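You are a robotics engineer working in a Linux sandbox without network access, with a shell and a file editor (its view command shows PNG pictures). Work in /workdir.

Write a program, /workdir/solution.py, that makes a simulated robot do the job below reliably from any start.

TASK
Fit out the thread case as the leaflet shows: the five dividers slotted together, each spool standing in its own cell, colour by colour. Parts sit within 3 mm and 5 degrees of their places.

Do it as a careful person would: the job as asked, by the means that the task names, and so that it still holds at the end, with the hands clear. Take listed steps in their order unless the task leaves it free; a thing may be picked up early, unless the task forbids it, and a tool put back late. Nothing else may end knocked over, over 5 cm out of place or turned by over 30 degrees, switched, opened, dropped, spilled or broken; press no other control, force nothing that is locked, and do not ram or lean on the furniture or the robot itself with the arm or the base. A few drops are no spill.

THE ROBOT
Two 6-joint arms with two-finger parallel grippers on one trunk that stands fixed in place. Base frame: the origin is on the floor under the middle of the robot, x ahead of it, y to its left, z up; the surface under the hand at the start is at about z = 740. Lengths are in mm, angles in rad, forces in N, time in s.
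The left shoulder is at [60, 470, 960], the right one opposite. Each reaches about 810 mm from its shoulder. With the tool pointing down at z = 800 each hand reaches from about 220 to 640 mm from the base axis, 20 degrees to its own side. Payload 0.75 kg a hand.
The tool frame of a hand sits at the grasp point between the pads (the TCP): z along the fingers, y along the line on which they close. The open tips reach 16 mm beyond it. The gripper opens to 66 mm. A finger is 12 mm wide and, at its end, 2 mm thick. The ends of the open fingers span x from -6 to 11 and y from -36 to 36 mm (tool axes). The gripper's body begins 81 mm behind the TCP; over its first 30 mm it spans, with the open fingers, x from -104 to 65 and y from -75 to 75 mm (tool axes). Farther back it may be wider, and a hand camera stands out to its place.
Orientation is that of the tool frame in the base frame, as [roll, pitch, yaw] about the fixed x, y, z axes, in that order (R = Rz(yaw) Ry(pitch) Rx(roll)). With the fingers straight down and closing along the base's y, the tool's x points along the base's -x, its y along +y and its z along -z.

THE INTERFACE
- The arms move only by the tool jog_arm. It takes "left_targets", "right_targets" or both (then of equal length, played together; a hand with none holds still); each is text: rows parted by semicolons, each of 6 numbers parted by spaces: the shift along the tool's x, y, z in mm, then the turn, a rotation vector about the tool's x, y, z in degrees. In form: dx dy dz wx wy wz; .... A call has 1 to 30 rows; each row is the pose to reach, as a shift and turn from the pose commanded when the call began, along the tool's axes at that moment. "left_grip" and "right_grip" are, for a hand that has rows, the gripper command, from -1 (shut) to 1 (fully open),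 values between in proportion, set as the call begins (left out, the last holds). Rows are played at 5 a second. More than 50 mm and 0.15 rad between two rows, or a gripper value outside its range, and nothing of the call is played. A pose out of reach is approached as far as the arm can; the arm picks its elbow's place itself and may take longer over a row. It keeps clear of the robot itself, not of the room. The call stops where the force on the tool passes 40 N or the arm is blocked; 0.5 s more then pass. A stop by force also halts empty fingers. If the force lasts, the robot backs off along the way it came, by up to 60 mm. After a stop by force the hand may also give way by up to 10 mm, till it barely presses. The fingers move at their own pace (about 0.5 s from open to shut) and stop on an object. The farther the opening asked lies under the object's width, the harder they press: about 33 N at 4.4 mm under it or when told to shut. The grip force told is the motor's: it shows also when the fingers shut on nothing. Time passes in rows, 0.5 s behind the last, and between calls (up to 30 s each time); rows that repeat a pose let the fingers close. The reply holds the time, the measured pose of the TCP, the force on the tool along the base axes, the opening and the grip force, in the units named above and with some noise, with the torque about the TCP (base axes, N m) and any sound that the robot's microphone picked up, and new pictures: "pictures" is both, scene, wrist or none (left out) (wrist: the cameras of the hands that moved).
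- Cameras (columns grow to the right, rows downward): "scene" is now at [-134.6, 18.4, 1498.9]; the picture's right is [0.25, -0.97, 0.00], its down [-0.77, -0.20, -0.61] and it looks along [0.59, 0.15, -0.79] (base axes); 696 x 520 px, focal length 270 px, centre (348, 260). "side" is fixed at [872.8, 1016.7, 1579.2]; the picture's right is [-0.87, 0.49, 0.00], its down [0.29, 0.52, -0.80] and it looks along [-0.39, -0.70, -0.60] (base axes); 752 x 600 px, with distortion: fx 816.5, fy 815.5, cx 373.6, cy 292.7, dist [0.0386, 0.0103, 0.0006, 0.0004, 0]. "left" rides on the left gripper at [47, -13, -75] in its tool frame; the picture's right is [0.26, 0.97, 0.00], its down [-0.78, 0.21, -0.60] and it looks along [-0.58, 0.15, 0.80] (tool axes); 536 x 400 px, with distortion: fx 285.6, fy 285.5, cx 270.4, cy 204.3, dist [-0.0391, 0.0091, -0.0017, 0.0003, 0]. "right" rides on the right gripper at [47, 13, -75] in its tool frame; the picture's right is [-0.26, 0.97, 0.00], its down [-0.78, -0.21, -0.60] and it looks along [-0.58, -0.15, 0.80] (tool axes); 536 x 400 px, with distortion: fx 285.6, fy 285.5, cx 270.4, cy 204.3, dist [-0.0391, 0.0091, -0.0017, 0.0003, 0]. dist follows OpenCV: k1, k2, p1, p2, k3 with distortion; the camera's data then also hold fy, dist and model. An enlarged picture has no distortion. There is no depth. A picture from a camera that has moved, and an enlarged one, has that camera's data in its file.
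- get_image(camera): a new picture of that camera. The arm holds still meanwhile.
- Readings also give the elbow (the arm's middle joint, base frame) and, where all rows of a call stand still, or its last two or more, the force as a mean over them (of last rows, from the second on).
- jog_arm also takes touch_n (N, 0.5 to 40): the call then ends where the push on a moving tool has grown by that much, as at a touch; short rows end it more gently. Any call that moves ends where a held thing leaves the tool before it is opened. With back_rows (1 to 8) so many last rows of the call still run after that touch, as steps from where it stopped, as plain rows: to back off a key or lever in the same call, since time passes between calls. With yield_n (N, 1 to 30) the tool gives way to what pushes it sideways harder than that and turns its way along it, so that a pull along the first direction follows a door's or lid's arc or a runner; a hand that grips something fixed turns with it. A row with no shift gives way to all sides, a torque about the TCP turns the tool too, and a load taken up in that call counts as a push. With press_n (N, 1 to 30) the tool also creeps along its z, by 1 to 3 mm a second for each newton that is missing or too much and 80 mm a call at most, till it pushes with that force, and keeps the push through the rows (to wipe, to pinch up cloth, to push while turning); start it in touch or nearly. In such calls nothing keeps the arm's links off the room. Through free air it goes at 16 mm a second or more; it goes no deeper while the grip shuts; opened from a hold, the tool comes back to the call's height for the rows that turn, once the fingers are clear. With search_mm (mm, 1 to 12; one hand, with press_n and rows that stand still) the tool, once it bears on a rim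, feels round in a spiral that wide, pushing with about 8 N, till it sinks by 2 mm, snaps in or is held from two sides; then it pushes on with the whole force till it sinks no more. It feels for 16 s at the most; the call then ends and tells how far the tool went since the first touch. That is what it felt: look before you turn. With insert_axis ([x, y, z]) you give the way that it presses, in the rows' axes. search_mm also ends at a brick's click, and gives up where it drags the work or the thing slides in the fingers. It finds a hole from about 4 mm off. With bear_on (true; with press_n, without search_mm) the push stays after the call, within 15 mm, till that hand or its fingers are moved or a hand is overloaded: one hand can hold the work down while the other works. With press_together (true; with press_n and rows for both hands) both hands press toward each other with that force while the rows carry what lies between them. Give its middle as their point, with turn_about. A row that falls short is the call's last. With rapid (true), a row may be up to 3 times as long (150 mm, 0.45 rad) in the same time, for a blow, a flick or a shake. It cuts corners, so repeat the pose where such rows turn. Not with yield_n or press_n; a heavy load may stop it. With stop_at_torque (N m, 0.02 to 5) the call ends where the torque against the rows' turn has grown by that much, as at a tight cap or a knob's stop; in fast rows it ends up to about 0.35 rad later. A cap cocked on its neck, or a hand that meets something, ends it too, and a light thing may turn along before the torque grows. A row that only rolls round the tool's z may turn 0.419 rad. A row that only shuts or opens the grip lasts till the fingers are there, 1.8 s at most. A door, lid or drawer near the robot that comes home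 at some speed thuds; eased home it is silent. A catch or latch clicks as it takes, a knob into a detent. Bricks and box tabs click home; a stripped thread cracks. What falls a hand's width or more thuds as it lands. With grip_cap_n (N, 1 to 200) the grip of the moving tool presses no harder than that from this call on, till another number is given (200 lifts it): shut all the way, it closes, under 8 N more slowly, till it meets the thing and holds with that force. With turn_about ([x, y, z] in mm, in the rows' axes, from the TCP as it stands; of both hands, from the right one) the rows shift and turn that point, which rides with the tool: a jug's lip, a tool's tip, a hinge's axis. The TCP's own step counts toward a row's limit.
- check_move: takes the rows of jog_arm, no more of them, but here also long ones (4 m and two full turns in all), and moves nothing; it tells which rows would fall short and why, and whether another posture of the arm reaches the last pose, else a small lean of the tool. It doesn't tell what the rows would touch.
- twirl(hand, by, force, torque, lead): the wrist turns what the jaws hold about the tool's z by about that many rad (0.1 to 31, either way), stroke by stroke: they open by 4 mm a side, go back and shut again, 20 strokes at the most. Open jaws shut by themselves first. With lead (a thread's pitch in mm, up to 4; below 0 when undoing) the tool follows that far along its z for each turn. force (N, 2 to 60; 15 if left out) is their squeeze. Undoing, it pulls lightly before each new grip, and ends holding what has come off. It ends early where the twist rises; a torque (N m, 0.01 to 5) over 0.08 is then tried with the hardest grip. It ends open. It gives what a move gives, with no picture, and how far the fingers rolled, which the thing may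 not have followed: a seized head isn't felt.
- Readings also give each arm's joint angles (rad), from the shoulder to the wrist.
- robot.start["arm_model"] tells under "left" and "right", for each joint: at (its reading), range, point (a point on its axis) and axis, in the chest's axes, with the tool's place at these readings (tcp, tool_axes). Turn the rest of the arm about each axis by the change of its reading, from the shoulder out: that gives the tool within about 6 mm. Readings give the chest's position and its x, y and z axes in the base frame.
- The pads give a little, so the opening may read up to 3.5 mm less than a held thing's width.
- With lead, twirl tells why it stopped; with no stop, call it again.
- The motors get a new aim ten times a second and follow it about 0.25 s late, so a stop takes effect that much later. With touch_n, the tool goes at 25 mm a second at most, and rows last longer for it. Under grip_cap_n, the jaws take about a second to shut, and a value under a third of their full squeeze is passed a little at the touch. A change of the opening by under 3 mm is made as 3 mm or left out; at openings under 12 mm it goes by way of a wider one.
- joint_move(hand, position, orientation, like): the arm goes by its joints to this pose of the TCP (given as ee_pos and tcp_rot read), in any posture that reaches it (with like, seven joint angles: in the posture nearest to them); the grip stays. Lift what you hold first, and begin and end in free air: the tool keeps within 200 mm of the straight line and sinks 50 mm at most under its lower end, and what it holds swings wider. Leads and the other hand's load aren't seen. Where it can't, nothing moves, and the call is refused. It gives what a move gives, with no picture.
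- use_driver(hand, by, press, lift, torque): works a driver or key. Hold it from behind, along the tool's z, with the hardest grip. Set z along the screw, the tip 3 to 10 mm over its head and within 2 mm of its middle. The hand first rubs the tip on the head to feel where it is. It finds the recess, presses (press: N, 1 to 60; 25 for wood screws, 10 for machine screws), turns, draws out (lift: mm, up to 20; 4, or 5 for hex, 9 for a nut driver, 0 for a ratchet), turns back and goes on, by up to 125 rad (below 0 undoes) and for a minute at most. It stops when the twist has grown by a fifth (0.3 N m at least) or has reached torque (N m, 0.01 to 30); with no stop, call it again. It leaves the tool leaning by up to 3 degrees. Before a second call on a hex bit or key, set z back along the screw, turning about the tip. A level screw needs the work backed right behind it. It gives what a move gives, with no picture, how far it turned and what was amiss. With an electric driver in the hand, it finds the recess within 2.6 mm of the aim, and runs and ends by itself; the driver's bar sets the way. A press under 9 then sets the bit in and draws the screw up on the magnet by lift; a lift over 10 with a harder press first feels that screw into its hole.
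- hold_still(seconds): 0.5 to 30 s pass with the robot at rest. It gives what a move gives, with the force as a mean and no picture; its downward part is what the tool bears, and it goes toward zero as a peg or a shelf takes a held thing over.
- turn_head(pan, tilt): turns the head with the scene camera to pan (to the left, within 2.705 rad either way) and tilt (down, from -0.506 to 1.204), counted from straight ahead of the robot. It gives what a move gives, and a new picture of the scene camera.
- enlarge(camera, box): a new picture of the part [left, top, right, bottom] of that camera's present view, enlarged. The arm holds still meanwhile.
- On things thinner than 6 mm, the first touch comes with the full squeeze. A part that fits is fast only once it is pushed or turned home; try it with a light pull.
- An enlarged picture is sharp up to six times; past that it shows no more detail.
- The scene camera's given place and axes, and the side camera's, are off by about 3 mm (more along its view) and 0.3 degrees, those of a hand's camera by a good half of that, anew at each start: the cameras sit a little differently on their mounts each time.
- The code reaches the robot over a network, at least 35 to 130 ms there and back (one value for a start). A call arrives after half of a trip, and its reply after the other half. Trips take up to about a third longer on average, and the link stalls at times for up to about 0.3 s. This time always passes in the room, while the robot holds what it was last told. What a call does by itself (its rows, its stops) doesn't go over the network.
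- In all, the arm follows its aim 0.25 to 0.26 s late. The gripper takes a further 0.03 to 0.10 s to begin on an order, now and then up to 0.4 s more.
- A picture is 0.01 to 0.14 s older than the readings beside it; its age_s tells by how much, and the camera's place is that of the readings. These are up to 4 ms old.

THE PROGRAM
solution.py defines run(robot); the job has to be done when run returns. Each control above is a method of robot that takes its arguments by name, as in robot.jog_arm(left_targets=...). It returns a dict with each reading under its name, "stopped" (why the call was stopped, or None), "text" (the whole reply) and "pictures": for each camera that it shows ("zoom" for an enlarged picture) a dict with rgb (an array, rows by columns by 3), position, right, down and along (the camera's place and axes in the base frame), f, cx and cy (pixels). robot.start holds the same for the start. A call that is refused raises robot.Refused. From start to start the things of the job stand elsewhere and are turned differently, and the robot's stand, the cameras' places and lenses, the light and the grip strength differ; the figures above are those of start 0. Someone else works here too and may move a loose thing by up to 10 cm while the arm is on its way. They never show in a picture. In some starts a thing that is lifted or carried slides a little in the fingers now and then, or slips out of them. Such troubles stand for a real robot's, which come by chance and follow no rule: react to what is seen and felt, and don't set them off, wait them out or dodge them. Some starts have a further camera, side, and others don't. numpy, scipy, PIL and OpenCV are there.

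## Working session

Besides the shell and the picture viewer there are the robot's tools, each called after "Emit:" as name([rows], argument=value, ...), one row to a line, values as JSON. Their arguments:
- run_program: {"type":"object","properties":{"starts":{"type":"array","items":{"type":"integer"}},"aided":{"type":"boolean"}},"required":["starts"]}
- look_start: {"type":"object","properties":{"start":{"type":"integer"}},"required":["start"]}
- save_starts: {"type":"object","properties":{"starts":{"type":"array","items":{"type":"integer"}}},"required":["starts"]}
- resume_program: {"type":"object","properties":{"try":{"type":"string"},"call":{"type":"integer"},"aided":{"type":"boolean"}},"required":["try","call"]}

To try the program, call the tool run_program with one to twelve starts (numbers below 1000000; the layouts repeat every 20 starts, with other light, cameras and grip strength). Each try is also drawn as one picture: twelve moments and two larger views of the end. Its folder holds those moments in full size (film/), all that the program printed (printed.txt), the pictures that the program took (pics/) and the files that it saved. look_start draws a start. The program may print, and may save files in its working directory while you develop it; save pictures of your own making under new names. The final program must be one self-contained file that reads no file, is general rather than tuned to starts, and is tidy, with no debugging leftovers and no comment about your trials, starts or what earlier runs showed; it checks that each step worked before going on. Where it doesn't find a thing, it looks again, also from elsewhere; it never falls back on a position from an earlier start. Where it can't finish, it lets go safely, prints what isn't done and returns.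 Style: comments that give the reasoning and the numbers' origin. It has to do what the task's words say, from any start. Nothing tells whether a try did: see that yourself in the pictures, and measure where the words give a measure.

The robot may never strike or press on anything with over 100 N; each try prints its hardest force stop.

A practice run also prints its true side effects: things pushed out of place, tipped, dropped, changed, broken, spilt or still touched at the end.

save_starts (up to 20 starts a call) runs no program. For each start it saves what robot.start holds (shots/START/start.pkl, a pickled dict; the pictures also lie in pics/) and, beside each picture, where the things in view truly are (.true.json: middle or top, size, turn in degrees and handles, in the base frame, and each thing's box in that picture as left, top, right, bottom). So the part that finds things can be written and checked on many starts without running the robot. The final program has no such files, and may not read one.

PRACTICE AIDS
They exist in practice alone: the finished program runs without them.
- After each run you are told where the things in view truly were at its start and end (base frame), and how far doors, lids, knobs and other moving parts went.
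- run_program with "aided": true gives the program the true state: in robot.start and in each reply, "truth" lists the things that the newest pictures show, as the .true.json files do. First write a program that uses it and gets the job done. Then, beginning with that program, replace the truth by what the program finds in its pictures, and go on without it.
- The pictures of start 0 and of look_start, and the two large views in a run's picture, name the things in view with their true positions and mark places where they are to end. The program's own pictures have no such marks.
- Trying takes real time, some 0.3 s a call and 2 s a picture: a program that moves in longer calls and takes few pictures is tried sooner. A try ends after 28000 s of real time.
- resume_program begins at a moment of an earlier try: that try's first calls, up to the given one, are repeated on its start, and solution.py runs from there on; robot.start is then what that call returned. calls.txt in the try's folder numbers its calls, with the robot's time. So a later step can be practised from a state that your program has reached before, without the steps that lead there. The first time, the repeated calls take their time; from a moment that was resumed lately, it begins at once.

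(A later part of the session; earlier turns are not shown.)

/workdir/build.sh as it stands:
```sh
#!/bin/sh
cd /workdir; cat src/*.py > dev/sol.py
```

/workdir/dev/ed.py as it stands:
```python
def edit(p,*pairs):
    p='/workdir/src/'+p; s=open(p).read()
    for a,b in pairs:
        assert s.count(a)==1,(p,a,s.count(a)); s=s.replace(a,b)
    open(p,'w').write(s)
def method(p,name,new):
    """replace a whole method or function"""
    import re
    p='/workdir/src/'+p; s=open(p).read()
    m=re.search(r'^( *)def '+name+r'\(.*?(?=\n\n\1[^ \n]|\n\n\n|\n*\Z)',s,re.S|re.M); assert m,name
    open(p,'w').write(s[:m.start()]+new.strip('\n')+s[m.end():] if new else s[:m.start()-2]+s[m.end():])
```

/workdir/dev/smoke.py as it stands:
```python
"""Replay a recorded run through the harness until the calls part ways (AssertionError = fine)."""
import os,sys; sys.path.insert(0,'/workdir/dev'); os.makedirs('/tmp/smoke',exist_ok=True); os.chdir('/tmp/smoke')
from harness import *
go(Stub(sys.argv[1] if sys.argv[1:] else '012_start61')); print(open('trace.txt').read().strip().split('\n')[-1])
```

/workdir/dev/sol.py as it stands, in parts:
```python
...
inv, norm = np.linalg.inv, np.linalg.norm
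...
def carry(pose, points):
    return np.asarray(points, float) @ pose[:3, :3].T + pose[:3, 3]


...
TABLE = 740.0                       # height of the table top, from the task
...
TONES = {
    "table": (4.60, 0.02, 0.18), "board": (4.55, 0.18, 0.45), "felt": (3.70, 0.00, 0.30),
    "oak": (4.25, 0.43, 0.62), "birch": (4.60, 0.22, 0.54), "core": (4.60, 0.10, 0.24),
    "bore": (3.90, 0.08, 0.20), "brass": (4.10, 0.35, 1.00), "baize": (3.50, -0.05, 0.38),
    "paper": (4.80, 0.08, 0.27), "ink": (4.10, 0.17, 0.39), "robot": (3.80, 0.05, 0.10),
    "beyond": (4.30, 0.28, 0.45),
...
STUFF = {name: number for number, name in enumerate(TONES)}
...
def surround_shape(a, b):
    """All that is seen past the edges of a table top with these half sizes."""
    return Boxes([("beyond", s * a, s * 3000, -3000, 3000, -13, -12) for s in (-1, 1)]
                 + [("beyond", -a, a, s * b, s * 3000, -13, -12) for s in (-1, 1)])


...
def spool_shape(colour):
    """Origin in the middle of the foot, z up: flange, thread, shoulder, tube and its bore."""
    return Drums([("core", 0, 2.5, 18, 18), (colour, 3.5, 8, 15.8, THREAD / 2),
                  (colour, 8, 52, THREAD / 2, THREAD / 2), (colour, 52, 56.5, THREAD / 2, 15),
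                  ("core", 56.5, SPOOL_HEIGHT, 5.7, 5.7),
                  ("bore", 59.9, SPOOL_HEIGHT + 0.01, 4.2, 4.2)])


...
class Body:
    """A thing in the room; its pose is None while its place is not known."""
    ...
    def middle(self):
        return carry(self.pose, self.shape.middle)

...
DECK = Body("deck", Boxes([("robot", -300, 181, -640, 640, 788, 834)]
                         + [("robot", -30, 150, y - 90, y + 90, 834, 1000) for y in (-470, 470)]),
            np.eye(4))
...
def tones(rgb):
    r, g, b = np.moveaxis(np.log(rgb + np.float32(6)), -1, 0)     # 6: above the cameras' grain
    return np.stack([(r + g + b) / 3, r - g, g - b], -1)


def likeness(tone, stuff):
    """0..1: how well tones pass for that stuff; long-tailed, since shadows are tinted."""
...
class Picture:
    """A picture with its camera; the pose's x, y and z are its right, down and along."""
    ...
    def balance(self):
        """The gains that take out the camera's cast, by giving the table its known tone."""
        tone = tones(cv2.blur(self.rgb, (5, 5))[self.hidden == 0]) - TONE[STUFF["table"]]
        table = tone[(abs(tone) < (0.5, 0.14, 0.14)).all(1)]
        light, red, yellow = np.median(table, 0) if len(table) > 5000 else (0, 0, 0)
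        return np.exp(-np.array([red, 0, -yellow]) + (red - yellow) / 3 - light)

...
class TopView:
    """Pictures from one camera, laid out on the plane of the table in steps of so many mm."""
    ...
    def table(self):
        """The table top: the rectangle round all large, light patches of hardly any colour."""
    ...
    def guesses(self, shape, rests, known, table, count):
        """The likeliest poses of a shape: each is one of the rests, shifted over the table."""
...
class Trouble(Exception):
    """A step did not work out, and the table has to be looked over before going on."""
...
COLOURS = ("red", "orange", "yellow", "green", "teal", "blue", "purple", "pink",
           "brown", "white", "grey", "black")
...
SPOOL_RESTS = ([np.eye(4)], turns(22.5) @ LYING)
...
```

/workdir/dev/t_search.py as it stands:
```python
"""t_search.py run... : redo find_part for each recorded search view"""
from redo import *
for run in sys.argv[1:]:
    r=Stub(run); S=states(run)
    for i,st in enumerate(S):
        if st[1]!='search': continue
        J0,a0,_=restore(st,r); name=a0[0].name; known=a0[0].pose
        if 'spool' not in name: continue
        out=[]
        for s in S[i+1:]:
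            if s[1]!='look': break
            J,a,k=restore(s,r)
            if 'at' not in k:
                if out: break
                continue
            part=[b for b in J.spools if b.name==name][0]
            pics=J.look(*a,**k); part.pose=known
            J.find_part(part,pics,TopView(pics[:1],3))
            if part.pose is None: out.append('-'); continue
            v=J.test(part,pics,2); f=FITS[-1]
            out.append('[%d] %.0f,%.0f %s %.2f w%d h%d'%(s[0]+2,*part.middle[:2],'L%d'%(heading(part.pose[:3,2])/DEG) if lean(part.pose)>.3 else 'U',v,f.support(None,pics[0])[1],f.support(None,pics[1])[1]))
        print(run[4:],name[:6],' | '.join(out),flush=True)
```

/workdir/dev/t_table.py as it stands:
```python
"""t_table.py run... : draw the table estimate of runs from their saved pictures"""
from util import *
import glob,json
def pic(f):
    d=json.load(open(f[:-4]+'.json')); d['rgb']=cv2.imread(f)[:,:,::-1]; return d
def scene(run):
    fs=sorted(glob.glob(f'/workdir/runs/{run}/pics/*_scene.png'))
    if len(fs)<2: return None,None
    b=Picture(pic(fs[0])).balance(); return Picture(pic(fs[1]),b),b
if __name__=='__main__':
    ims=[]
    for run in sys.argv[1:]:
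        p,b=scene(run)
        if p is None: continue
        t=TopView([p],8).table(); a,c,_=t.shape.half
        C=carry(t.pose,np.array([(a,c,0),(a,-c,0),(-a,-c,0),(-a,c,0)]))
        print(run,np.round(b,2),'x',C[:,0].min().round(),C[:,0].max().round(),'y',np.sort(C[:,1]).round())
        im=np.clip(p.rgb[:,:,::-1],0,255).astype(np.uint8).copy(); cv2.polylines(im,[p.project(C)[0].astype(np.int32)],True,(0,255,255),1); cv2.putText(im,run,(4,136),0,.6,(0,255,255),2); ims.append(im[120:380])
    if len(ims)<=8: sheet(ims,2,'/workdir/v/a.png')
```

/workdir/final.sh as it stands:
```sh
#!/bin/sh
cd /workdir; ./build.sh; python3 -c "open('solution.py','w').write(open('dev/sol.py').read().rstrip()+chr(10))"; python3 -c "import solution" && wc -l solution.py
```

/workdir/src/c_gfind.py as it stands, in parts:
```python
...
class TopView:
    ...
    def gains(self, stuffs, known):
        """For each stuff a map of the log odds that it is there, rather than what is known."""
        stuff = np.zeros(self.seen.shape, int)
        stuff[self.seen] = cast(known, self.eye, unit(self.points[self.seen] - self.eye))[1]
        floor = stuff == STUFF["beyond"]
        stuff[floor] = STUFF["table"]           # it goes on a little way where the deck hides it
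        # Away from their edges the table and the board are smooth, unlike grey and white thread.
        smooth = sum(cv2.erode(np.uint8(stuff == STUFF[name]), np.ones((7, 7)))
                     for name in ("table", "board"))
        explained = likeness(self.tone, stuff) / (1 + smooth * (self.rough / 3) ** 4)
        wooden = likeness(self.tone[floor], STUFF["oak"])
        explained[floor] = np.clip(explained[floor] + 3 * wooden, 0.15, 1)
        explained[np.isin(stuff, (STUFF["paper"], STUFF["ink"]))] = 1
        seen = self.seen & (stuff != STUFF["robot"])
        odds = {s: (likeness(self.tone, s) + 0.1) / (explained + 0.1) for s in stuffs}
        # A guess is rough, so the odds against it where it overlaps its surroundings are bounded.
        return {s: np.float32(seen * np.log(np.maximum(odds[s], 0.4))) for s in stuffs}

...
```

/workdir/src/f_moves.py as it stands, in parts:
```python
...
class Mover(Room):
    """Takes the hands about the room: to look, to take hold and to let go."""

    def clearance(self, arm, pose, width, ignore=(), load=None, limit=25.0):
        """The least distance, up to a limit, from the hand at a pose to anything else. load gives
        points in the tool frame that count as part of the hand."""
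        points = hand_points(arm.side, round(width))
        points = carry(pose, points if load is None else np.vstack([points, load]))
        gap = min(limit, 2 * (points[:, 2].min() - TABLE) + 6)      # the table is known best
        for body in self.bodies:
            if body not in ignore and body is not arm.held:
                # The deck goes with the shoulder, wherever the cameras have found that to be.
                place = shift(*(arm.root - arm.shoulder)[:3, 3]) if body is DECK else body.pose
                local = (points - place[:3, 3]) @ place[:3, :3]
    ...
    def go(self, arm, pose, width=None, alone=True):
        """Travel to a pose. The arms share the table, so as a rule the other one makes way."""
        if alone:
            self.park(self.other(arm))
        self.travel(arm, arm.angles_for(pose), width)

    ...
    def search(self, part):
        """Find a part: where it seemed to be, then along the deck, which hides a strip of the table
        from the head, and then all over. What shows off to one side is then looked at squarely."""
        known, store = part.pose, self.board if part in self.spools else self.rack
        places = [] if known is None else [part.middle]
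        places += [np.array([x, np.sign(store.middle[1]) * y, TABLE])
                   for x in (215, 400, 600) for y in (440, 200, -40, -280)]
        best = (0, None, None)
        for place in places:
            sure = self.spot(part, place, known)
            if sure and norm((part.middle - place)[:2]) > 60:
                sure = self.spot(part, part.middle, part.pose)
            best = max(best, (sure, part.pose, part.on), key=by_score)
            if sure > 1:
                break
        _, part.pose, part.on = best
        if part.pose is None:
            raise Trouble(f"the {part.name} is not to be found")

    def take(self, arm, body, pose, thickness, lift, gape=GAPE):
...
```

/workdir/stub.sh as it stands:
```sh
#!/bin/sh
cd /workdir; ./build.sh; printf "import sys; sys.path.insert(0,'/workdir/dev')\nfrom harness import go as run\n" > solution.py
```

View /workdir/v/a.png

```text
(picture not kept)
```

```bash
cd /workdir; cd dev; python3 - <<'E'
from t_table import *
for run,n in (('020_start313','449'),):
    p,b=scene(run); t=TopView([p],8).table(); sur=Body('s',surround_shape(*t.shape.half[:2]),t.pose)
    d=f'/workdir/runs/{run}/pics/'
    bal=Picture(pic(d+'000_right.png')).balance(); w=Picture(pic(d+n+'_right.png'),bal); print(bal)
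    T=tones(w.rgb[115:145,160:205].reshape(-1,3)); print('orange',np.median(T,0),'floor',np.median(tones(w.rgb[60:220,5:40].reshape(-1,3)),0))
    for s in ('orange','oak','table','beyond'): print(s,np.median(likeness(T,STUFF[s])))
    print(sorted((round(norm((np.median(T,0)-TONES[n])/(.3,.07,.1)),1),n) for n in (*COLOURS,'oak','birch'))[:3])
    v=TopView([w],3)
    for known in ([DECK,sur],[DECK]):
        print([tuple(carry(g,spool_shape('orange').middle)[:2].round()) for g in v.guesses(spool_shape('orange'),SPOOL_RESTS[1],known,t,12)])
E
timeout 500 python3 t_search.py 012_start73; cat t_deck.py
```

```text
[0.76 0.74 0.71]
orange [4.37 0.62 0.89] floor [3.97 0.45 0.66]
orange 0.75877464
oak 0.22500548
table 8.123396e-05
beyond 0.1966804
[(np.float64(1.6), 'orange'), (np.float64(3.8), 'oak'), (np.float64(6.1), 'brown')]
[(np.float64(456.0), np.float64(-420.0)), (np.float64(453.0), np.float64(-408.0)), (np.float64(447.0), np.float64(-405.0)), (np.float64(423.0), np.float64(-279.0)), (np.float64(429.0), np.float64(-276.0)), (np.float64(390.0), np.float64(-399.0)), (np.float64(387.0), np.float64(-390.0)), (np.float64(423.0), np.float64(-291.0)), (np.float64(387.0), np.float64(-384.0)), (np.float64(480.0), np.float64(-441.0)), (np.float64(363.0), np.float64(-330.0)), (np.float64(351.0), np.float64(-336.0))]
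[(np.float64(309.0), np.float64(-696.0)), (np.float64(306.0), np.float64(-696.0)), (np.float64(294.0), np.float64(-696.0)), (np.float64(450.0), np.float64(-690.0)), (np.float64(453.0), np.float64(-690.0)), (np.float64(453.0), np.float64(-690.0)), (np.float64(228.0), np.float64(-519.0)), (np.float64(225.0), np.float64(-519.0)), (np.float64(234.0), np.float64(-519.0)), (np.float64(456.0), np.float64(-420.0)), (np.float64(453.0), np.float64(-408.0)), (np.float64(447.0), np.float64(-405.0))]
start73 orange [322] 219,-507 L-90 0.83 w62 h5
start73 orange [351] 389,-563 L0 0.86 w49 h77
start73 yellow [409] 537,-308 L-4 0.97 w66 h92
start73 yellow [439] 509,-541 L44 0.89 w68 h89
from redo import *
import glob
run='014_start87'; r=Stub(run); S={s[0]+2:s for s in states(run) if s[1]=='look'}
J,_,_=restore([s for s in states(run) if s[0]==459 or s[0]>459][0],r); TR={'orange':J.spools[1].pose}
J,_,_=restore([s for s in states(run) if s[0]>=1049][0],r); TR['grey']=J.spools[10].pose
for f in glob.glob('/workdir/v/*.png'): os.remove(f)
ims=[]
for n in sorted(S):
    J,a,k=restore(S[n],r)
    if 'at' not in k or norm(k['at'][:2]-(210,-440))>90: continue
    c='orange' if n<470 else 'grey'; part=J.spools[COLOURS.index(c)]
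    pics=J.look(*a,**k); part.pose=TR[c]; v=J.test(part,pics,8); f=FITS[-1]
    tone=J.tone_of(part,part.shape.stuff[1],pics)
    print(n,c,k['at'][:2].round(),'share %.2f'%v,[tuple(np.round(f.support(None,p),2).tolist()) for p in pics],'plaus',J.plausible(part,pics),np.median(tone,0).round(2),end=' ')
    view=TopView(pics[:1],3); g=view.guesses(part.shape,SPOOL_RESTS[1],[b for b in J.bodies if b is not part],J.table,12)
    print([(i,int(norm(carry(p,part.shape.middle)-part.middle))) for i,p in enumerate(g) if norm(carry(p,part.shape.middle)-part.middle)<45])
    ims.append(draw(pics[0],f.edges,1)); cv2.putText(ims[-1],str(n),(4,16),0,.6,(0,255,255),2)
sheet(ims[:6],3,'/workdir/v/a.png')
```

```bash
cd /workdir; grep -n "missed" src/*.py; cd dev; python3 - <<'E'
from ed import *
edit('c_gfind.py',('''        wooden = likeness(self.tone[floor], STUFF["oak"])
        explained[floor] = np.clip(explained[floor] + 3 * wooden, 0.15, 1)
''','''        # The floor's wood is much like orange or brown thread, but goes on far along the edge.
        wooden = floor * likeness(self.tone, STUFF["oak"])
        wooden = np.minimum(wooden, cv2.blur(wooden, (300 // self.step, 1)))
        explained[floor] = np.clip(explained + 3 * wooden, 0.15, 1)[floor]
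'''))
edit('f_moves.py',('''        places += [np.array([x, np.sign(store.middle[1]) * y, TABLE])
''','''        stagger = (0, 70, -70)[part.missed % 3]         # a search in vain is not repeated as it was
        places += [np.array([x, np.sign(store.middle[1]) * (y + stagger), TABLE])
'''),('''        if part.pose is None:
            raise Trouble(f"the {part.name} is not to be found")''','''        if part.pose is None:
            part.missed += 1
            raise Trouble(f"the {part.name} is not to be found")'''))
E
cd ..; ./build.sh; cat dev/t_find.py
```

```text
src/b_shapes.py:225:        self.missed = 0             # how often a hand has come for it in vain
src/e_room.py:368:            wanted[0].missed += 1
src/f_moves.py:195:        arm.grip, body.missed = arm.width, 0
src/g_job.py:51:        dividers.sort(key=lambda one: (one.name, one.on not in self.arms, one.missed,
src/g_job.py:238:        if np.isinf(cost) or cost > CRAMPED and part.missed < 2:
src/g_job.py:240:            part.missed += 1
src/g_job.py:288:        if divider.on not in self.arms and (divider.on is not self.rack or divider.missed):
src/h_job.py:167:        unsure = spool.pose is None or lean(spool.pose) > FALLEN or spool.missed
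from util import *
import types
for k in map(int,sys.argv[1:]):
    L=load(SURVEY[k]); r=L[0][3]; R=Room(types.SimpleNamespace(start=full(r)))
    for a in R.arms: a.read(L[3][3])
    P=[R.hide_arms(Picture(pic(L[n][3]),R.balance['scene'])) for n in (3,7,5,4,6)]
    t=time.time(); R.table=TopView(P[:1],8).table(); R.surround=Body('surround',surround_shape(*R.table.shape.half[:2]),R.table.pose); out=[]
    D=thing(r,'divider'); S=thing(r,'spool')
    truth={'case':case_T(r),'rack':shift(*np.mean([t['centre'] for t in D],0))@turn(Z*D[0]['yaw']*DEG),'board':shift(*(np.array(S[0]['centre'])+S[3]['centre'])/2)@turn(Z*(S[0]['yaw']+90)*DEG)}
    try: R.find_furniture(P[1:])
    except Trouble as e: print(k,e); continue
    for n in truth:
        e=tw(getattr(R,n).pose,truth[n]); out+=[np.r_[e[:2],(e[5]+90)%180-90].round()]
    t1=time.time()-t; R.find_spools(P[4:]); t2=time.time()-t
    print(k,*out,np.array([R.test(b,P[1:],2) for b in (R.case,R.rack,R.board,R.leaflet)]),round(t1,1),round(t2,1))
    print('    ',' '.join('-' if s.pose is None else '%.0f%s'%(100*R.test(s,P[4:],2),'L'*int(lean(s.pose)>1))+('/%.0f'%norm(s.middle-S[i]['centre']) if i<10 else '') for i,s in enumerate(R.spools)))
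```

```bash
cd /workdir/dev; python3 - <<'E'
from ed import *
edit('f_moves.py',('''        stagger = (0, 70, -70)[part.missed % 3]         # a search in vain is not repeated as it was
''','''        stagger = (0, 70, -70)[self.vain_searches % 3]      # other views than those that failed
'''),('''            part.missed += 1
            raise Trouble(f"the {part.name} is not to be found")''','''            self.vain_searches += 1
            raise Trouble(f"the {part.name} is not to be found")'''),
('''to look, to take hold and to let go."""

''','''to look, to take hold and to let go."""

    vain_searches = 0

'''))
E
cd ..; ./build.sh; cd dev; cat > t_strip.py <<'E'
"""recolour the lying spool of 313 and see whether it is among the guesses"""
from t_table import *
run='020_start313'; p,b=scene(run); t=TopView([p],8).table(); sur=Body('s',surround_shape(*t.shape.half[:2]),t.pose)
d=f'/workdir/runs/{run}/pics/'; bal=Picture(pic(d+'000_right.png')).balance()
for c in COLOURS:
    w=Picture(pic(d+'449_right.png'),bal); w.hidden[122:,250:]=1; w.hidden[165:,30:180]=1
    T=tones(w.rgb); m=np.zeros(T.shape[:2],np.float32); m[100:165,145:222]=np.clip((T[100:165,145:222,1]-.1)/.4,0,1)
    T=T+m[...,None]*(np.array(TONES[c])-(4.25,.62,.89)); l,r,y=np.moveaxis(T,-1,0); g=l-(r-y)/3
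    w.rgb=np.float32(np.exp(np.stack([g+r,g,g-y],-1))-6).clip(0)
    G=TopView([w],3).guesses(spool_shape(c),SPOOL_RESTS[1],[DECK,sur],t,12)
    print(c,len(G),[i for i,g in enumerate(G) if norm(carry(g,spool_shape(c).middle)[:2]-(228,-519))<15],end=' | ')
E
python3 t_strip.py; echo; python3 t_deck.py
```

```text
red 12 [0, 1, 2] | orange 12 [0, 1, 2] | yellow 12 [0, 1, 2] | green 12 [0, 1, 2] | teal 12 [0, 1, 2] | blue 12 [0, 1, 2] | purple 12 [0, 1, 2] | pink 12 [0, 1, 2] | brown 12 [0, 1, 2] | white 12 [0, 1, 2] | grey 12 [] | black 12 [0, 1, 2] | Traceback (most recent call last):
  File "/workdir/dev/t_deck.py", line 14, in <module>
    print(n,c,k['at'][:2].round(),'share %.2f'%v,[tuple(np.round(f.support(None,p),2).tolist()) for p in pics],'plaus',J.plausible(part,pics),np.median(tone,0).round(2),end=' ')
                                                                                                                                              ~~~~~~~~~^^^^^^^^
    return _ureduce(a, func=_median, keepdims=keepdims, axis=axis, out=out,
                    overwrite_input=overwrite_input)
    a = np.asanyarray(a)
ValueError: setting an array element with a sequence. The requested array has an inhomogeneous shape after 2 dimensions. The detected shape was (2, 422) + inhomogeneous part.
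```

```bash
cd /workdir; cd dev; sed -i 's/tone=J.tone_of(part,part.shape.stuff\[1\],pics)$/tone=J.tone_of(part,part.shape.stuff[1],pics)[0]/' t_deck.py; python3 t_deck.py; ls ../runs/*/states.pkl | sed 's/.*runs\///;s/\/.*//' | tr '\n' ' '
```

```text
408 orange [ 215. -440.] share 0.89 [(0.96, 68.0), (0.68, 26.0)] plaus True [4.47 0.67 0.9 ] [(0, 2), (1, 3), (2, 4)]
459 orange [ 206. -484.] share 0.92 [(0.96, 70.0), (0.76, 28.0)] plaus True [4.42 0.68 0.91] [(0, 4), (1, 1), (2, 2)]
752 grey [ 210. -384.] share 0.81 [(0.88, 60.0), (0.67, 37.0)] plaus True [4.66 0.05 0.15] [(0, 10), (1, 11), (2, 12)]
755 grey [ 215. -440.] share 0.81 [(0.9, 69.0), (0.64, 36.0)] plaus True [4.57 0.07 0.17] [(0, 7), (1, 8), (2, 8)]
801 grey [ 215. -440.] share 0.83 [(0.88, 66.0), (0.73, 40.0)] plaus True [4.59 0.07 0.17] [(0, 7), (1, 8), (2, 8)]
852 grey [ 210. -388.] share 0.82 [(0.88, 59.0), (0.7, 37.0)] plaus True [4.61 0.05 0.15] [(0, 8), (1, 11), (2, 5)]
855 grey [ 215. -440.] share 0.80 [(0.86, 70.0), (0.66, 37.0)] plaus True [4.57 0.07 0.17] [(0, 7), (1, 8), (2, 7)]
906 grey [ 210. -388.] share 0.77 [(0.84, 54.0), (0.64, 34.0)] plaus True [4.62 0.05 0.15] [(0, 8), (1, 11), (2, 3)]
909 grey [ 215. -440.] share 0.83 [(0.89, 68.0), (0.7, 38.0)] plaus True [4.66 0.07 0.18] [(0, 7), (1, 5), (2, 5)]
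960 grey [ 210. -388.] share 0.81 [(0.87, 59.0), (0.69, 36.0)] plaus True [4.58 0.05 0.15] [(0, 7), (1, 11), (2, 3)]
963 grey [ 215. -440.] share 0.83 [(0.88, 67.0), (0.7, 38.0)] plaus True [4.6  0.06 0.17] [(0, 7), (1, 5), (2, 8), (9, 39)]
1006 grey [ 215. -440.] share 0.85 [(0.9, 71.0), (0.72, 39.0)] plaus True [4.55 0.07 0.17] [(0, 7), (1, 5), (2, 8), (11, 39)]
1049 grey [ 215. -440.] share 0.84 [(0.92, 71.0), (0.67, 37.0)] plaus True [4.58 0.07 0.17] [(0, 7), (1, 5), (2, 5), (9, 39)]
009_start1 009_start19 010_start17 010_start19 010_start3 010_start8 011_start40 011_start43 011_start47 011_start49 011_start50 011_start53 012_start60 012_start61 012_start62 012_start64 012_start67 012_start73 014_start68 014_start69 014_start74 014_start75 014_start76 014_start78 014_start84 014_start87 016_start123 016_start125 016_start126 016_start130 016_start131 016_start132 016_start137 016_start139 017_start143 017_start144 017_start145 017_start146 017_start147 017_start150 017_start151 017_start159 018_start203 018_start205 018_start206 018_start210 018_start211 018_start212 018_start217 018_start219 
```

```bash
cd /workdir; cd dev; (timeout 560 python3 t_find.py $(seq 0 19) | grep '^    ' > /tmp/f.txt &) ; timeout 560 python3 t_search.py 011_start53 012_start73 012_start60 014_start75 014_start76 014_start78 014_start69 018_start210 2>&1 | cut -c1-150; sleep 5; cat /tmp/f.txt
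```

```text
start53 orange 
start53 orange 
start53 orange 
start53 orange 
start53 orange 
start53 orange 
start53 orange 
start53 orange 
start53 orange 
start73 orange [322] 219,-507 L-90 0.84 w62 h6
start73 orange [351] 389,-563 L0 0.86 w49 h77
start73 yellow [409] 537,-308 L-4 0.97 w66 h92
start73 yellow [439] 509,-541 L44 0.89 w68 h89
start60 blue s [508] 215,-163 L179 0.94 w54 h59
start60 blue s [537] 479,-450 L-45 0.98 w67 h90
start75 orange [343] 211,-372 L174 0.88 w44 h54 | [346] 210,-373 L176 0.92 w25 h30
start75 orange [376] 539,-508 L-89 0.92 w54 h83
start76 yellow [355] 427,-259 U 0.95 w18 h65
start76 black  [608] 378,-457 L-94 0.83 w51 h61
start78 red sp [291] 496,-189 U 0.97 w46 h87
start78 red sp [323] 300,-86 U 0.91 w22 h104
start78 yellow [418] 587,-160 L0 0.97 w60 h73
start78 yellow [449] 506,-448 L-44 0.96 w61 h74
start69 yellow [379] 595,-292 L-4 0.97 w67 h77
start69 yellow [407] 537,-541 L-89 0.88 w65 h61
start69 black  [686] 442,-505 L-87 0.86 w55 h61
start210 teal s [404] 544,-313 L6 0.83 w57 h82
start210 teal s [433] 478,-450 L44 0.78 w61 h74
start210 blue s [493] 220,-110 L95 0.91 w82 h55
start210 blue s [527] 505,-453 L-44 0.97 w63 h89
start210 brown  - | - | - | - | - | - | - | [701] 384,-59 L-79 0.95 w29 h97 | - | - | - | [716] 389,44 L94 0.64 w0 h32 | - | -
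start210 brown  - | - | - | - | - | - | - | [761] 384,-59 L-79 0.94 w27 h93 | - | - | - | [776] 389,44 L94 0.61 w0 h31 | [779] 386,-59 L-84 0.69 w16 h
start210 brown  [793] 385,-58 L-84 0.71 w25 h71 | - | - | - | - | - | - | [821] 384,-59 L-79 0.94 w30 h97 | - | - | - | [836] 390,45 L95 0.57 w0 h31 |
start210 brown  - | - | - | - | - | - | - | [881] 384,-59 L-80 0.95 w30 h95 | - | - | - | [896] 391,40 L92 0.68 w0 h34 | [899] 384,-60 L-89 0.45 w14 h
start210 brown  - | - | - | - | - | - | - | [941] 384,-59 L-80 0.93 w30 h94 | - | - | - | [956] 389,46 L-83 0.61 w0 h28 | -
start210 brown  - | - | - | - | - | - | - | [998] 384,-59 L-79 0.95 w30 h94 | - | - | - | [1013] 387,54 L-93 0.44 w0 h33 | [1016] 382,-59 L-95 0.43 w1
start210 brown  - | - | - | - | - | - | - | [1058] 384,-59 L-79 0.94 w31 h95 | - | - | - | [1073] 389,45 L-83 0.56 w0 h27 | [1076] 386,-58 L-84 0.68 w
start210 brown  - | - | - | - | - | - | - | [1118] 386,-58 L-86 0.62 w16 h57 | - | - | - | [1133] 389,41 L95 0.48 w0 h29 | - | -
start210 brown  - | - | - | - | - | - | - | [1178] 384,-59 L-80 0.93 w30 h95 | - | - | - | [1193] 389,45 L96 0.54 w0 h30 | [1196] 384,-59 L-80 0.94 w4
     93/5 93/5 89/6 93/5 94/6 88L/6 93/5 91/5 95/5 84/5 90 95
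     90/5 89/4 89/6 93/5 83/6 95/5 93/5 87/5 92/5 81/4 90 90
     94/3 88/3 91/3 90/2 92/4 95/2 93/2 86/3 92/2 82/3 90 92
     92/4 92/3 83/5 93/4 92/5 82L/4 95/4 83/5 92/4 79/4 92 95
     94/8 90/7 88/7 93/7 87/9 94/6 92/7 92/8 94/6 84/6 89 91
     93/5 89/4 91/6 95/5 82/8 93/4 93/5 93/6 92/5 83/5 92 90
     93/2 90/2 90/3 95/2 92/3 88/3 90/2 95/3 95/3 79/3 87 92
     95/4 - 87/3 93/3 93/4 88/3 92/4 88/3 93/3 65/3 64L 84
     95/9 92L/11 91/8 93/9 88/11 92/8 88/10 91/10 87/8 77/8 92 94
     93/4 89/3 93L/6 93/4 93/4 90/3 93/3 91/4 88/4 74/4 84 88L
     95/5 92/4 89/4 92/5 89L/5 92L/4 94/4 93/5 91/4 85/4 87 95
     90/8 89/8 87/7 89/7 85/8 95/6 92/8 95/8 89/7 78/7 91 93
     94/14 89/13 89/15 91/14 80/16 90/13 95/14 90/14 92/13 78/14 88 91
     92/4 - 93L/4 92/4 83/5 93/3 95/4 86/6 92/3 75/4 92 95
     94/8 92/7 93/8 93/8 80/10 95/8 93/8 94/8 91/8 73/8 90 88L
     93/2 81L/3 93/4 93/2 89/2 90/2 95/1 89/3 93/2 80/3 94 91
     90/2 90/3 92/2 94/3 85/3 84/3 93/3 87/2 88/2 83/2 89 94L
     93/5 88/5 90/5 88/5 89/5 88/4 92/6 90/5 95/5 77/5 89 91
     91/9 92/8 94L/11 88/8 90/12 93/8 90/8 85/10 89/8 67L/16 84 87
     93/5 90/4 90/5 94/5 86/4 88/5 94/4 91/5 88/5 80/5 90 95
```

```bash
cd /workdir; ./stub.sh; python3 dev/smoke.py 2>&1 | tail -2; df -h /workdir | tail -1
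```

```text
AssertionError((29, 'jog_arm', 'enlarge'))
[28] END t=52 cpu 8 real 8 offs 76.4 137.6 152.9
/dev/vda        252G   14G   68G  17% /
```

Emit:
run_program(starts=[313,310,407,413,400,415])

```text
start 313: the program ran to its end; ended at 1101 s after 811 calls; force stops 0; side effects: none; picture: runs/021_start313/film.png
truly, at the start (base frame, mm): thread case middle [343.0, -86.0, 761.0], turned -8.0 degrees; long divider middle [426.0, 314.0, 763.0], turned -35.0 degrees; long divider middle [345.0, 196.0, 763.0], turned -35.0 degrees; short divider middle [406.0, 285.0, 763.0], turned -35.0 degrees; short divider middle [386.0, 255.0, 763.0], turned -35.0 degrees; short divider middle [365.0, 225.0, 763.0], turned -35.0 degrees; cotton spool middle [384.0, -350.0, 778.0], turned -90.0 degrees; cotton spool middle [220.0, -507.0, 757.0], turned 5.0 degrees; cotton spool middle [540.0, -309.0, 757.0], turned 79.0 degrees; cotton spool middle [316.0, -350.0, 778.0], turned -90.0 degrees; cotton spool middle [544.0, -384.0, 770.0], turned -89.0 degrees; cotton spool middle [248.0, -282.0, 778.0], turned -90.0 degrees; cotton spool middle [316.0, -418.0, 778.0], turned -90.0 degrees; cotton spool middle [448.0, -386.0, 778.0], turned -2.0 degrees; cotton spool middle [316.0, -282.0, 778.0], turned -90.0 degrees; cotton spool middle [384.0, -282.0, 778.0], turned -90.0 degrees
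truly, at the end (base frame, mm): thread case middle [358.0, -62.0, 761.0], turned 1.0 degrees; long divider middle [357.0, -27.0, 767.0], turned 1.0 degrees; long divider middle [358.0, -79.0, 767.0], turned 1.0 degrees; short divider middle [306.0, -53.0, 767.0], turned -89.0 degrees; short divider middle [358.0, -53.0, 767.0], turned -89.0 degrees; short divider middle [410.0, -52.0, 767.0], turned -89.0 degrees; cotton spool middle [279.0, -1.0, 782.0], turned 160.0 degrees; cotton spool middle [331.0, -2.0, 782.0], turned 49.0 degrees; cotton spool middle [383.0, 0.0, 782.0], turned 20.0 degrees; cotton spool middle [434.0, 0.0, 782.0], turned 31.0 degrees; cotton spool middle [280.0, -55.0, 782.0], turned -168.0 degrees; cotton spool middle [332.0, -53.0, 782.0], turned 171.0 degrees; cotton spool middle [384.0, -54.0, 782.0], turned 121.0 degrees; cotton spool middle [436.0, -52.0, 782.0], turned 110.0 degrees; cotton spool middle [280.0, -106.0, 782.0], turned -7.0 degrees; cotton spool middle [333.0, -105.0, 782.0], turned -78.0 degrees

start 310: the program ran to its end; ended at 1119 s after 799 calls; force stops 0; side effects: none; picture: runs/021_start310/film.png
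truly, at the start (base frame, mm): thread case middle [377.0, -7.0, 761.0], turned -174.0 degrees; long divider middle [306.0, 387.0, 763.0], turned -1.0 degrees; long divider middle [304.0, 243.0, 763.0], turned -1.0 degrees; short divider middle [305.0, 351.0, 763.0], turned -1.0 degrees; short divider middle [305.0, 315.0, 763.0], turned -1.0 degrees; short divider middle [304.0, 279.0, 763.0], turned -1.0 degrees; cotton spool middle [383.0, -256.0, 778.0], turned -88.0 degrees; cotton spool middle [249.0, -329.0, 778.0], turned -88.0 degrees; cotton spool middle [455.0, -152.0, 778.0], turned -108.0 degrees; cotton spool middle [315.0, -259.0, 778.0], turned -88.0 degrees; cotton spool middle [542.0, -314.0, 757.0], turned 103.0 degrees; cotton spool middle [216.0, -110.0, 757.0], turned -168.0 degrees; cotton spool middle [317.0, -327.0, 778.0], turned -88.0 degrees; cotton spool middle [451.0, -254.0, 778.0], turned -88.0 degrees; cotton spool middle [313.0, -191.0, 778.0], turned -88.0 degrees; cotton spool middle [381.0, -188.0, 778.0], turned -88.0 degrees
truly, at the end (base frame, mm): thread case middle [376.0, -1.0, 761.0], turned -175.0 degrees; long divider middle [374.0, 16.0, 767.0], turned -175.0 degrees; long divider middle [379.0, -36.0, 767.0], turned 5.0 degrees; short divider middle [325.0, -15.0, 767.0], turned -85.0 degrees; short divider middle [376.0, -10.0, 767.0], turned -85.0 degrees; short divider middle [428.0, -5.0, 767.0], turned -85.0 degrees; cotton spool middle [459.0, -54.0, 782.0], turned -1.0 degrees; cotton spool middle [408.0, -59.0, 782.0], turned 87.0 degrees; cotton spool middle [356.0, -64.0, 782.0], turned -82.0 degrees; cotton spool middle [303.0, -68.0, 782.0], turned 27.0 degrees; cotton spool middle [453.0, -2.0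, 782.0], turned -112.0 degrees; cotton spool middle [402.0, -7.0, 782.0], turned -82.0 degrees; cotton spool middle [350.0, -11.0, 782.0], turned -53.0 degrees; cotton spool middle [299.0, -18.0, 782.0], turned 27.0 degrees; cotton spool middle [449.0, 49.0, 782.0], turned 27.0 degrees; cotton spool middle [398.0, 45.0, 782.0], turned 27.0 degrees

start 407: the program ran to its end; ended at 1253 s after 908 calls; force stops 0; side effects: none; picture: runs/021_start407/film.png
truly, at the start (base frame, mm): thread case middle [415.0, -128.0, 761.0], turned -99.0 degrees; long divider middle [365.0, 273.0, 763.0], turned 25.0 degrees; long divider middle [426.0, 142.0, 763.0], turned 25.0 degrees; short divider middle [380.0, 240.0, 763.0], turned 25.0 degrees; short divider middle [395.0, 208.0, 763.0], turned 25.0 degrees; short divider middle [411.0, 175.0, 763.0], turned 25.0 degrees; cotton spool middle [430.0, -405.0, 778.0], turned -91.0 degrees; cotton spool middle [206.0, -491.0, 757.0], turned 87.0 degrees; cotton spool middle [500.0, -339.0, 778.0], turned -91.0 degrees; cotton spool middle [362.0, -404.0, 778.0], turned -91.0 degrees; cotton spool middle [497.0, -475.0, 778.0], turned -91.0 degrees; cotton spool middle [263.0, -330.0, 778.0], turned 74.0 degrees; cotton spool middle [361.0, -472.0, 778.0], turned -91.0 degrees; cotton spool middle [498.0, -407.0, 778.0], turned -91.0 degrees; cotton spool middle [364.0, -336.0, 778.0], turned -91.0 degrees; cotton spool middle [436.0, -305.0, 778.0], turned 2.0 degrees
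truly, at the end (base frame, mm): thread case middle [408.0, -121.0, 761.0], turned -100.0 degrees; long divider middle [391.0, -118.0, 767.0], turned -100.0 degrees; long divider middle [443.0, -126.0, 767.0], turned 80.0 degrees; short divider middle [426.0, -70.0, 767.0], turned 170.0 degrees; short divider middle [417.0, -122.0, 767.0], turned 170.0 degrees; short divider middle [408.0, -173.0, 767.0], turned -10.0 degrees; cotton spool middle [481.0, -52.0, 782.0], turned 19.0 degrees; cotton spool middle [474.0, -106.0, 782.0], turned 40.0 degrees; cotton spool middle [464.0, -156.0, 782.0], turned 100.0 degrees; cotton spool middle [456.0, -207.0, 782.0], turned -71.0 degrees; cotton spool middle [430.0, -44.0, 782.0], turned 59.0 degrees; cotton spool middle [421.0, -97.0, 782.0], turned -95.0 degrees; cotton spool middle [413.0, -147.0, 782.0], turned -41.0 degrees; cotton spool middle [404.0, -199.0, 782.0], turned -41.0 degrees; cotton spool middle [379.0, -36.0, 782.0], turned 10.0 degrees; cotton spool middle [370.0, -88.0, 782.0], turned 3.0 degrees

start 413: the program ran to its end; ended at 737 s after 528 calls; force stops 10, the hardest at 45 N; side effects: none; picture: runs/021_start413/film.png
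truly, at the start (base frame, mm): thread case middle [343.0, -86.0, 761.0], turned -8.0 degrees; long divider middle [426.0, 314.0, 763.0], turned -35.0 degrees; long divider middle [345.0, 196.0, 763.0], turned -35.0 degrees; short divider middle [406.0, 285.0, 763.0], turned -35.0 degrees; short divider middle [386.0, 255.0, 763.0], turned -35.0 degrees; short divider middle [365.0, 225.0, 763.0], turned -35.0 degrees; cotton spool middle [384.0, -350.0, 778.0], turned -90.0 degrees; cotton spool middle [220.0, -507.0, 757.0], turned 5.0 degrees; cotton spool middle [540.0, -309.0, 757.0], turned 79.0 degrees; cotton spool middle [316.0, -350.0, 778.0], turned -90.0 degrees; cotton spool middle [544.0, -384.0, 770.0], turned -89.0 degrees; cotton spool middle [248.0, -282.0, 778.0], turned -90.0 degrees; cotton spool middle [316.0, -418.0, 778.0], turned -90.0 degrees; cotton spool middle [448.0, -386.0, 778.0], turned -2.0 degrees; cotton spool middle [316.0, -282.0, 778.0], turned -90.0 degrees; cotton spool middle [384.0, -282.0, 778.0], turned -90.0 degrees
truly, at the end (base frame, mm): thread case middle [364.0, -68.0, 761.0], turned 1.0 degrees; long divider middle [363.0, -33.0, 767.0], turned 1.0 degrees; long divider middle [364.0, -85.0, 767.0], turned 1.0 degrees; short divider middle [312.0, -60.0, 767.0], turned -89.0 degrees; short divider middle [363.0, -59.0, 767.0], turned -89.0 degrees; short divider middle [416.0, -58.0, 767.0], turned -89.0 degrees; cotton spool middle [286.0, -9.0, 782.0], turned -79.0 degrees; cotton spool middle [220.0, -507.0, 757.0], turned 5.0 degrees; cotton spool middle [540.0, -309.0, 757.0], turned 79.0 degrees; cotton spool middle [316.0, -350.0, 778.0], turned -90.0 degrees; cotton spool middle [544.0, -384.0,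 770.0], turned -89.0 degrees; cotton spool middle [248.0, -282.0, 778.0], turned -90.0 degrees; cotton spool middle [316.0, -418.0, 778.0], turned -90.0 degrees; cotton spool middle [448.0, -386.0, 778.0], turned -2.0 degrees; cotton spool middle [316.0, -282.0, 778.0], turned -90.0 degrees; cotton spool middle [384.0, -282.0, 778.0], turned -90.0 degrees

start 400: the program ran to its end; ended at 1427 s after 951 calls; force stops 0; side effects: none; picture: runs/021_start400/film.png
truly, at the start (base frame, mm): thread case middle [420.0, 64.0, 761.0], turned 37.0 degrees; long divider middle [400.0, 438.0, 763.0], turned 13.0 degrees; long divider middle [432.0, 298.0, 763.0], turned 13.0 degrees; short divider middle [408.0, 403.0, 763.0], turned 13.0 degrees; short divider middle [416.0, 368.0, 763.0], turned 13.0 degrees; short divider middle [424.0, 333.0, 763.0], turned 13.0 degrees; cotton spool middle [434.0, -250.0, 778.0], turned -90.0 degrees; cotton spool middle [277.0, -333.0, 778.0], turned 31.0 degrees; cotton spool middle [532.0, -163.0, 778.0], turned -9.0 degrees; cotton spool middle [366.0, -250.0, 778.0], turned -90.0 degrees; cotton spool middle [502.0, -318.0, 778.0], turned -90.0 degrees; cotton spool middle [213.0, -159.0, 757.0], turned 89.0 degrees; cotton spool middle [366.0, -318.0, 778.0], turned -90.0 degrees; cotton spool middle [502.0, -250.0, 778.0], turned -90.0 degrees; cotton spool middle [366.0, -182.0, 778.0], turned -90.0 degrees; cotton spool middle [434.0, -182.0, 778.0], turned -90.0 degrees
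truly, at the end (base frame, mm): thread case middle [405.0, 83.0, 761.0], turned 37.0 degrees; long divider middle [384.0, 111.0, 767.0], turned -143.0 degrees; long divider middle [415.0, 69.0, 767.0], turned -143.0 degrees; short divider middle [400.0, 90.0, 767.0], turned -53.0 degrees; short divider middle [358.0, 59.0, 767.0], turned -53.0 degrees; short divider middle [441.0, 121.0, 767.0], turned -53.0 degrees; cotton spool middle [307.0, 86.0, 782.0], turned 36.0 degrees; cotton spool middle [348.0, 117.0, 782.0], turned -53.0 degrees; cotton spool middle [390.0, 147.0, 782.0], turned -91.0 degrees; cotton spool middle [430.0, 179.0, 782.0], turned -174.0 degrees; cotton spool middle [337.0, 43.0, 782.0], turned 36.0 degrees; cotton spool middle [378.0, 74.0, 782.0], turned -49.0 degrees; cotton spool middle [421.0, 105.0, 782.0], turned 95.0 degrees; cotton spool middle [462.0, 138.0, 782.0], turned -73.0 degrees; cotton spool middle [368.0, 2.0, 782.0], turned 47.0 degrees; cotton spool middle [410.0, 34.0, 782.0], turned 57.0 degrees

start 415: the program ran to its end; ended at 946 s after 671 calls; force stops 0; side effects: none; picture: runs/021_start415/film.png
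truly, at the start (base frame, mm): thread case middle [392.0, -45.0, 761.0], turned -174.0 degrees; long divider middle [424.0, 351.0, 763.0], turned 4.0 degrees; long divider middle [435.0, 207.0, 763.0], turned 4.0 degrees; short divider middle [427.0, 315.0, 763.0], turned 4.0 degrees; short divider middle [429.0, 279.0, 763.0], turned 4.0 degrees; short divider middle [432.0, 243.0, 763.0], turned 4.0 degrees; cotton spool middle [434.0, -306.0, 778.0], turned -91.0 degrees; cotton spool middle [213.0, -367.0, 757.0], turned 81.0 degrees; cotton spool middle [535.0, -216.0, 778.0], turned -24.0 degrees; cotton spool middle [366.0, -305.0, 778.0], turned -91.0 degrees; cotton spool middle [501.0, -375.0, 778.0], turned -91.0 degrees; cotton spool middle [273.0, -203.0, 778.0], turned -129.0 degrees; cotton spool middle [365.0, -373.0, 778.0], turned -91.0 degrees; cotton spool middle [510.0, -283.0, 778.0], turned -92.0 degrees; cotton spool middle [367.0, -237.0, 778.0], turned -91.0 degrees; cotton spool middle [435.0, -238.0, 778.0], turned -91.0 degrees
truly, at the end (base frame, mm): thread case middle [388.0, -31.0, 761.0], turned -174.0 degrees; long divider middle [386.0, -15.0, 767.0], turned 6.0 degrees; long divider middle [392.0, -66.0, 767.0], turned 6.0 degrees; short divider middle [338.0, -46.0, 767.0], turned -84.0 degrees; short divider middle [389.0, -40.0, 767.0], turned -84.0 degrees; short divider middle [441.0, -35.0, 767.0], turned -84.0 degrees; cotton spool middle [473.0, -82.0, 782.0], turned 17.0 degrees; cotton spool middle [421.0, -89.0, 782.0], turned -25.0 degrees; cotton spool middle [369.0, -95.0, 782.0], turned -8.0 degrees; cotton spool middle [317.0, -100.0, 782.0], turned -74.0 degrees; cotton spool middle [465.0, -32.0, 782.0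], turned 76.0 degrees; cotton spool middle [415.0, -36.0, 782.0], turned -52.0 degrees; cotton spool middle [363.0, -44.0, 782.0], turned 85.0 degrees; cotton spool middle [311.0, -49.0, 782.0], turned -66.0 degrees; cotton spool middle [461.0, 21.0, 782.0], turned 26.0 degrees; cotton spool middle [410.0, 14.0, 782.0], turned 26.0 degrees
```

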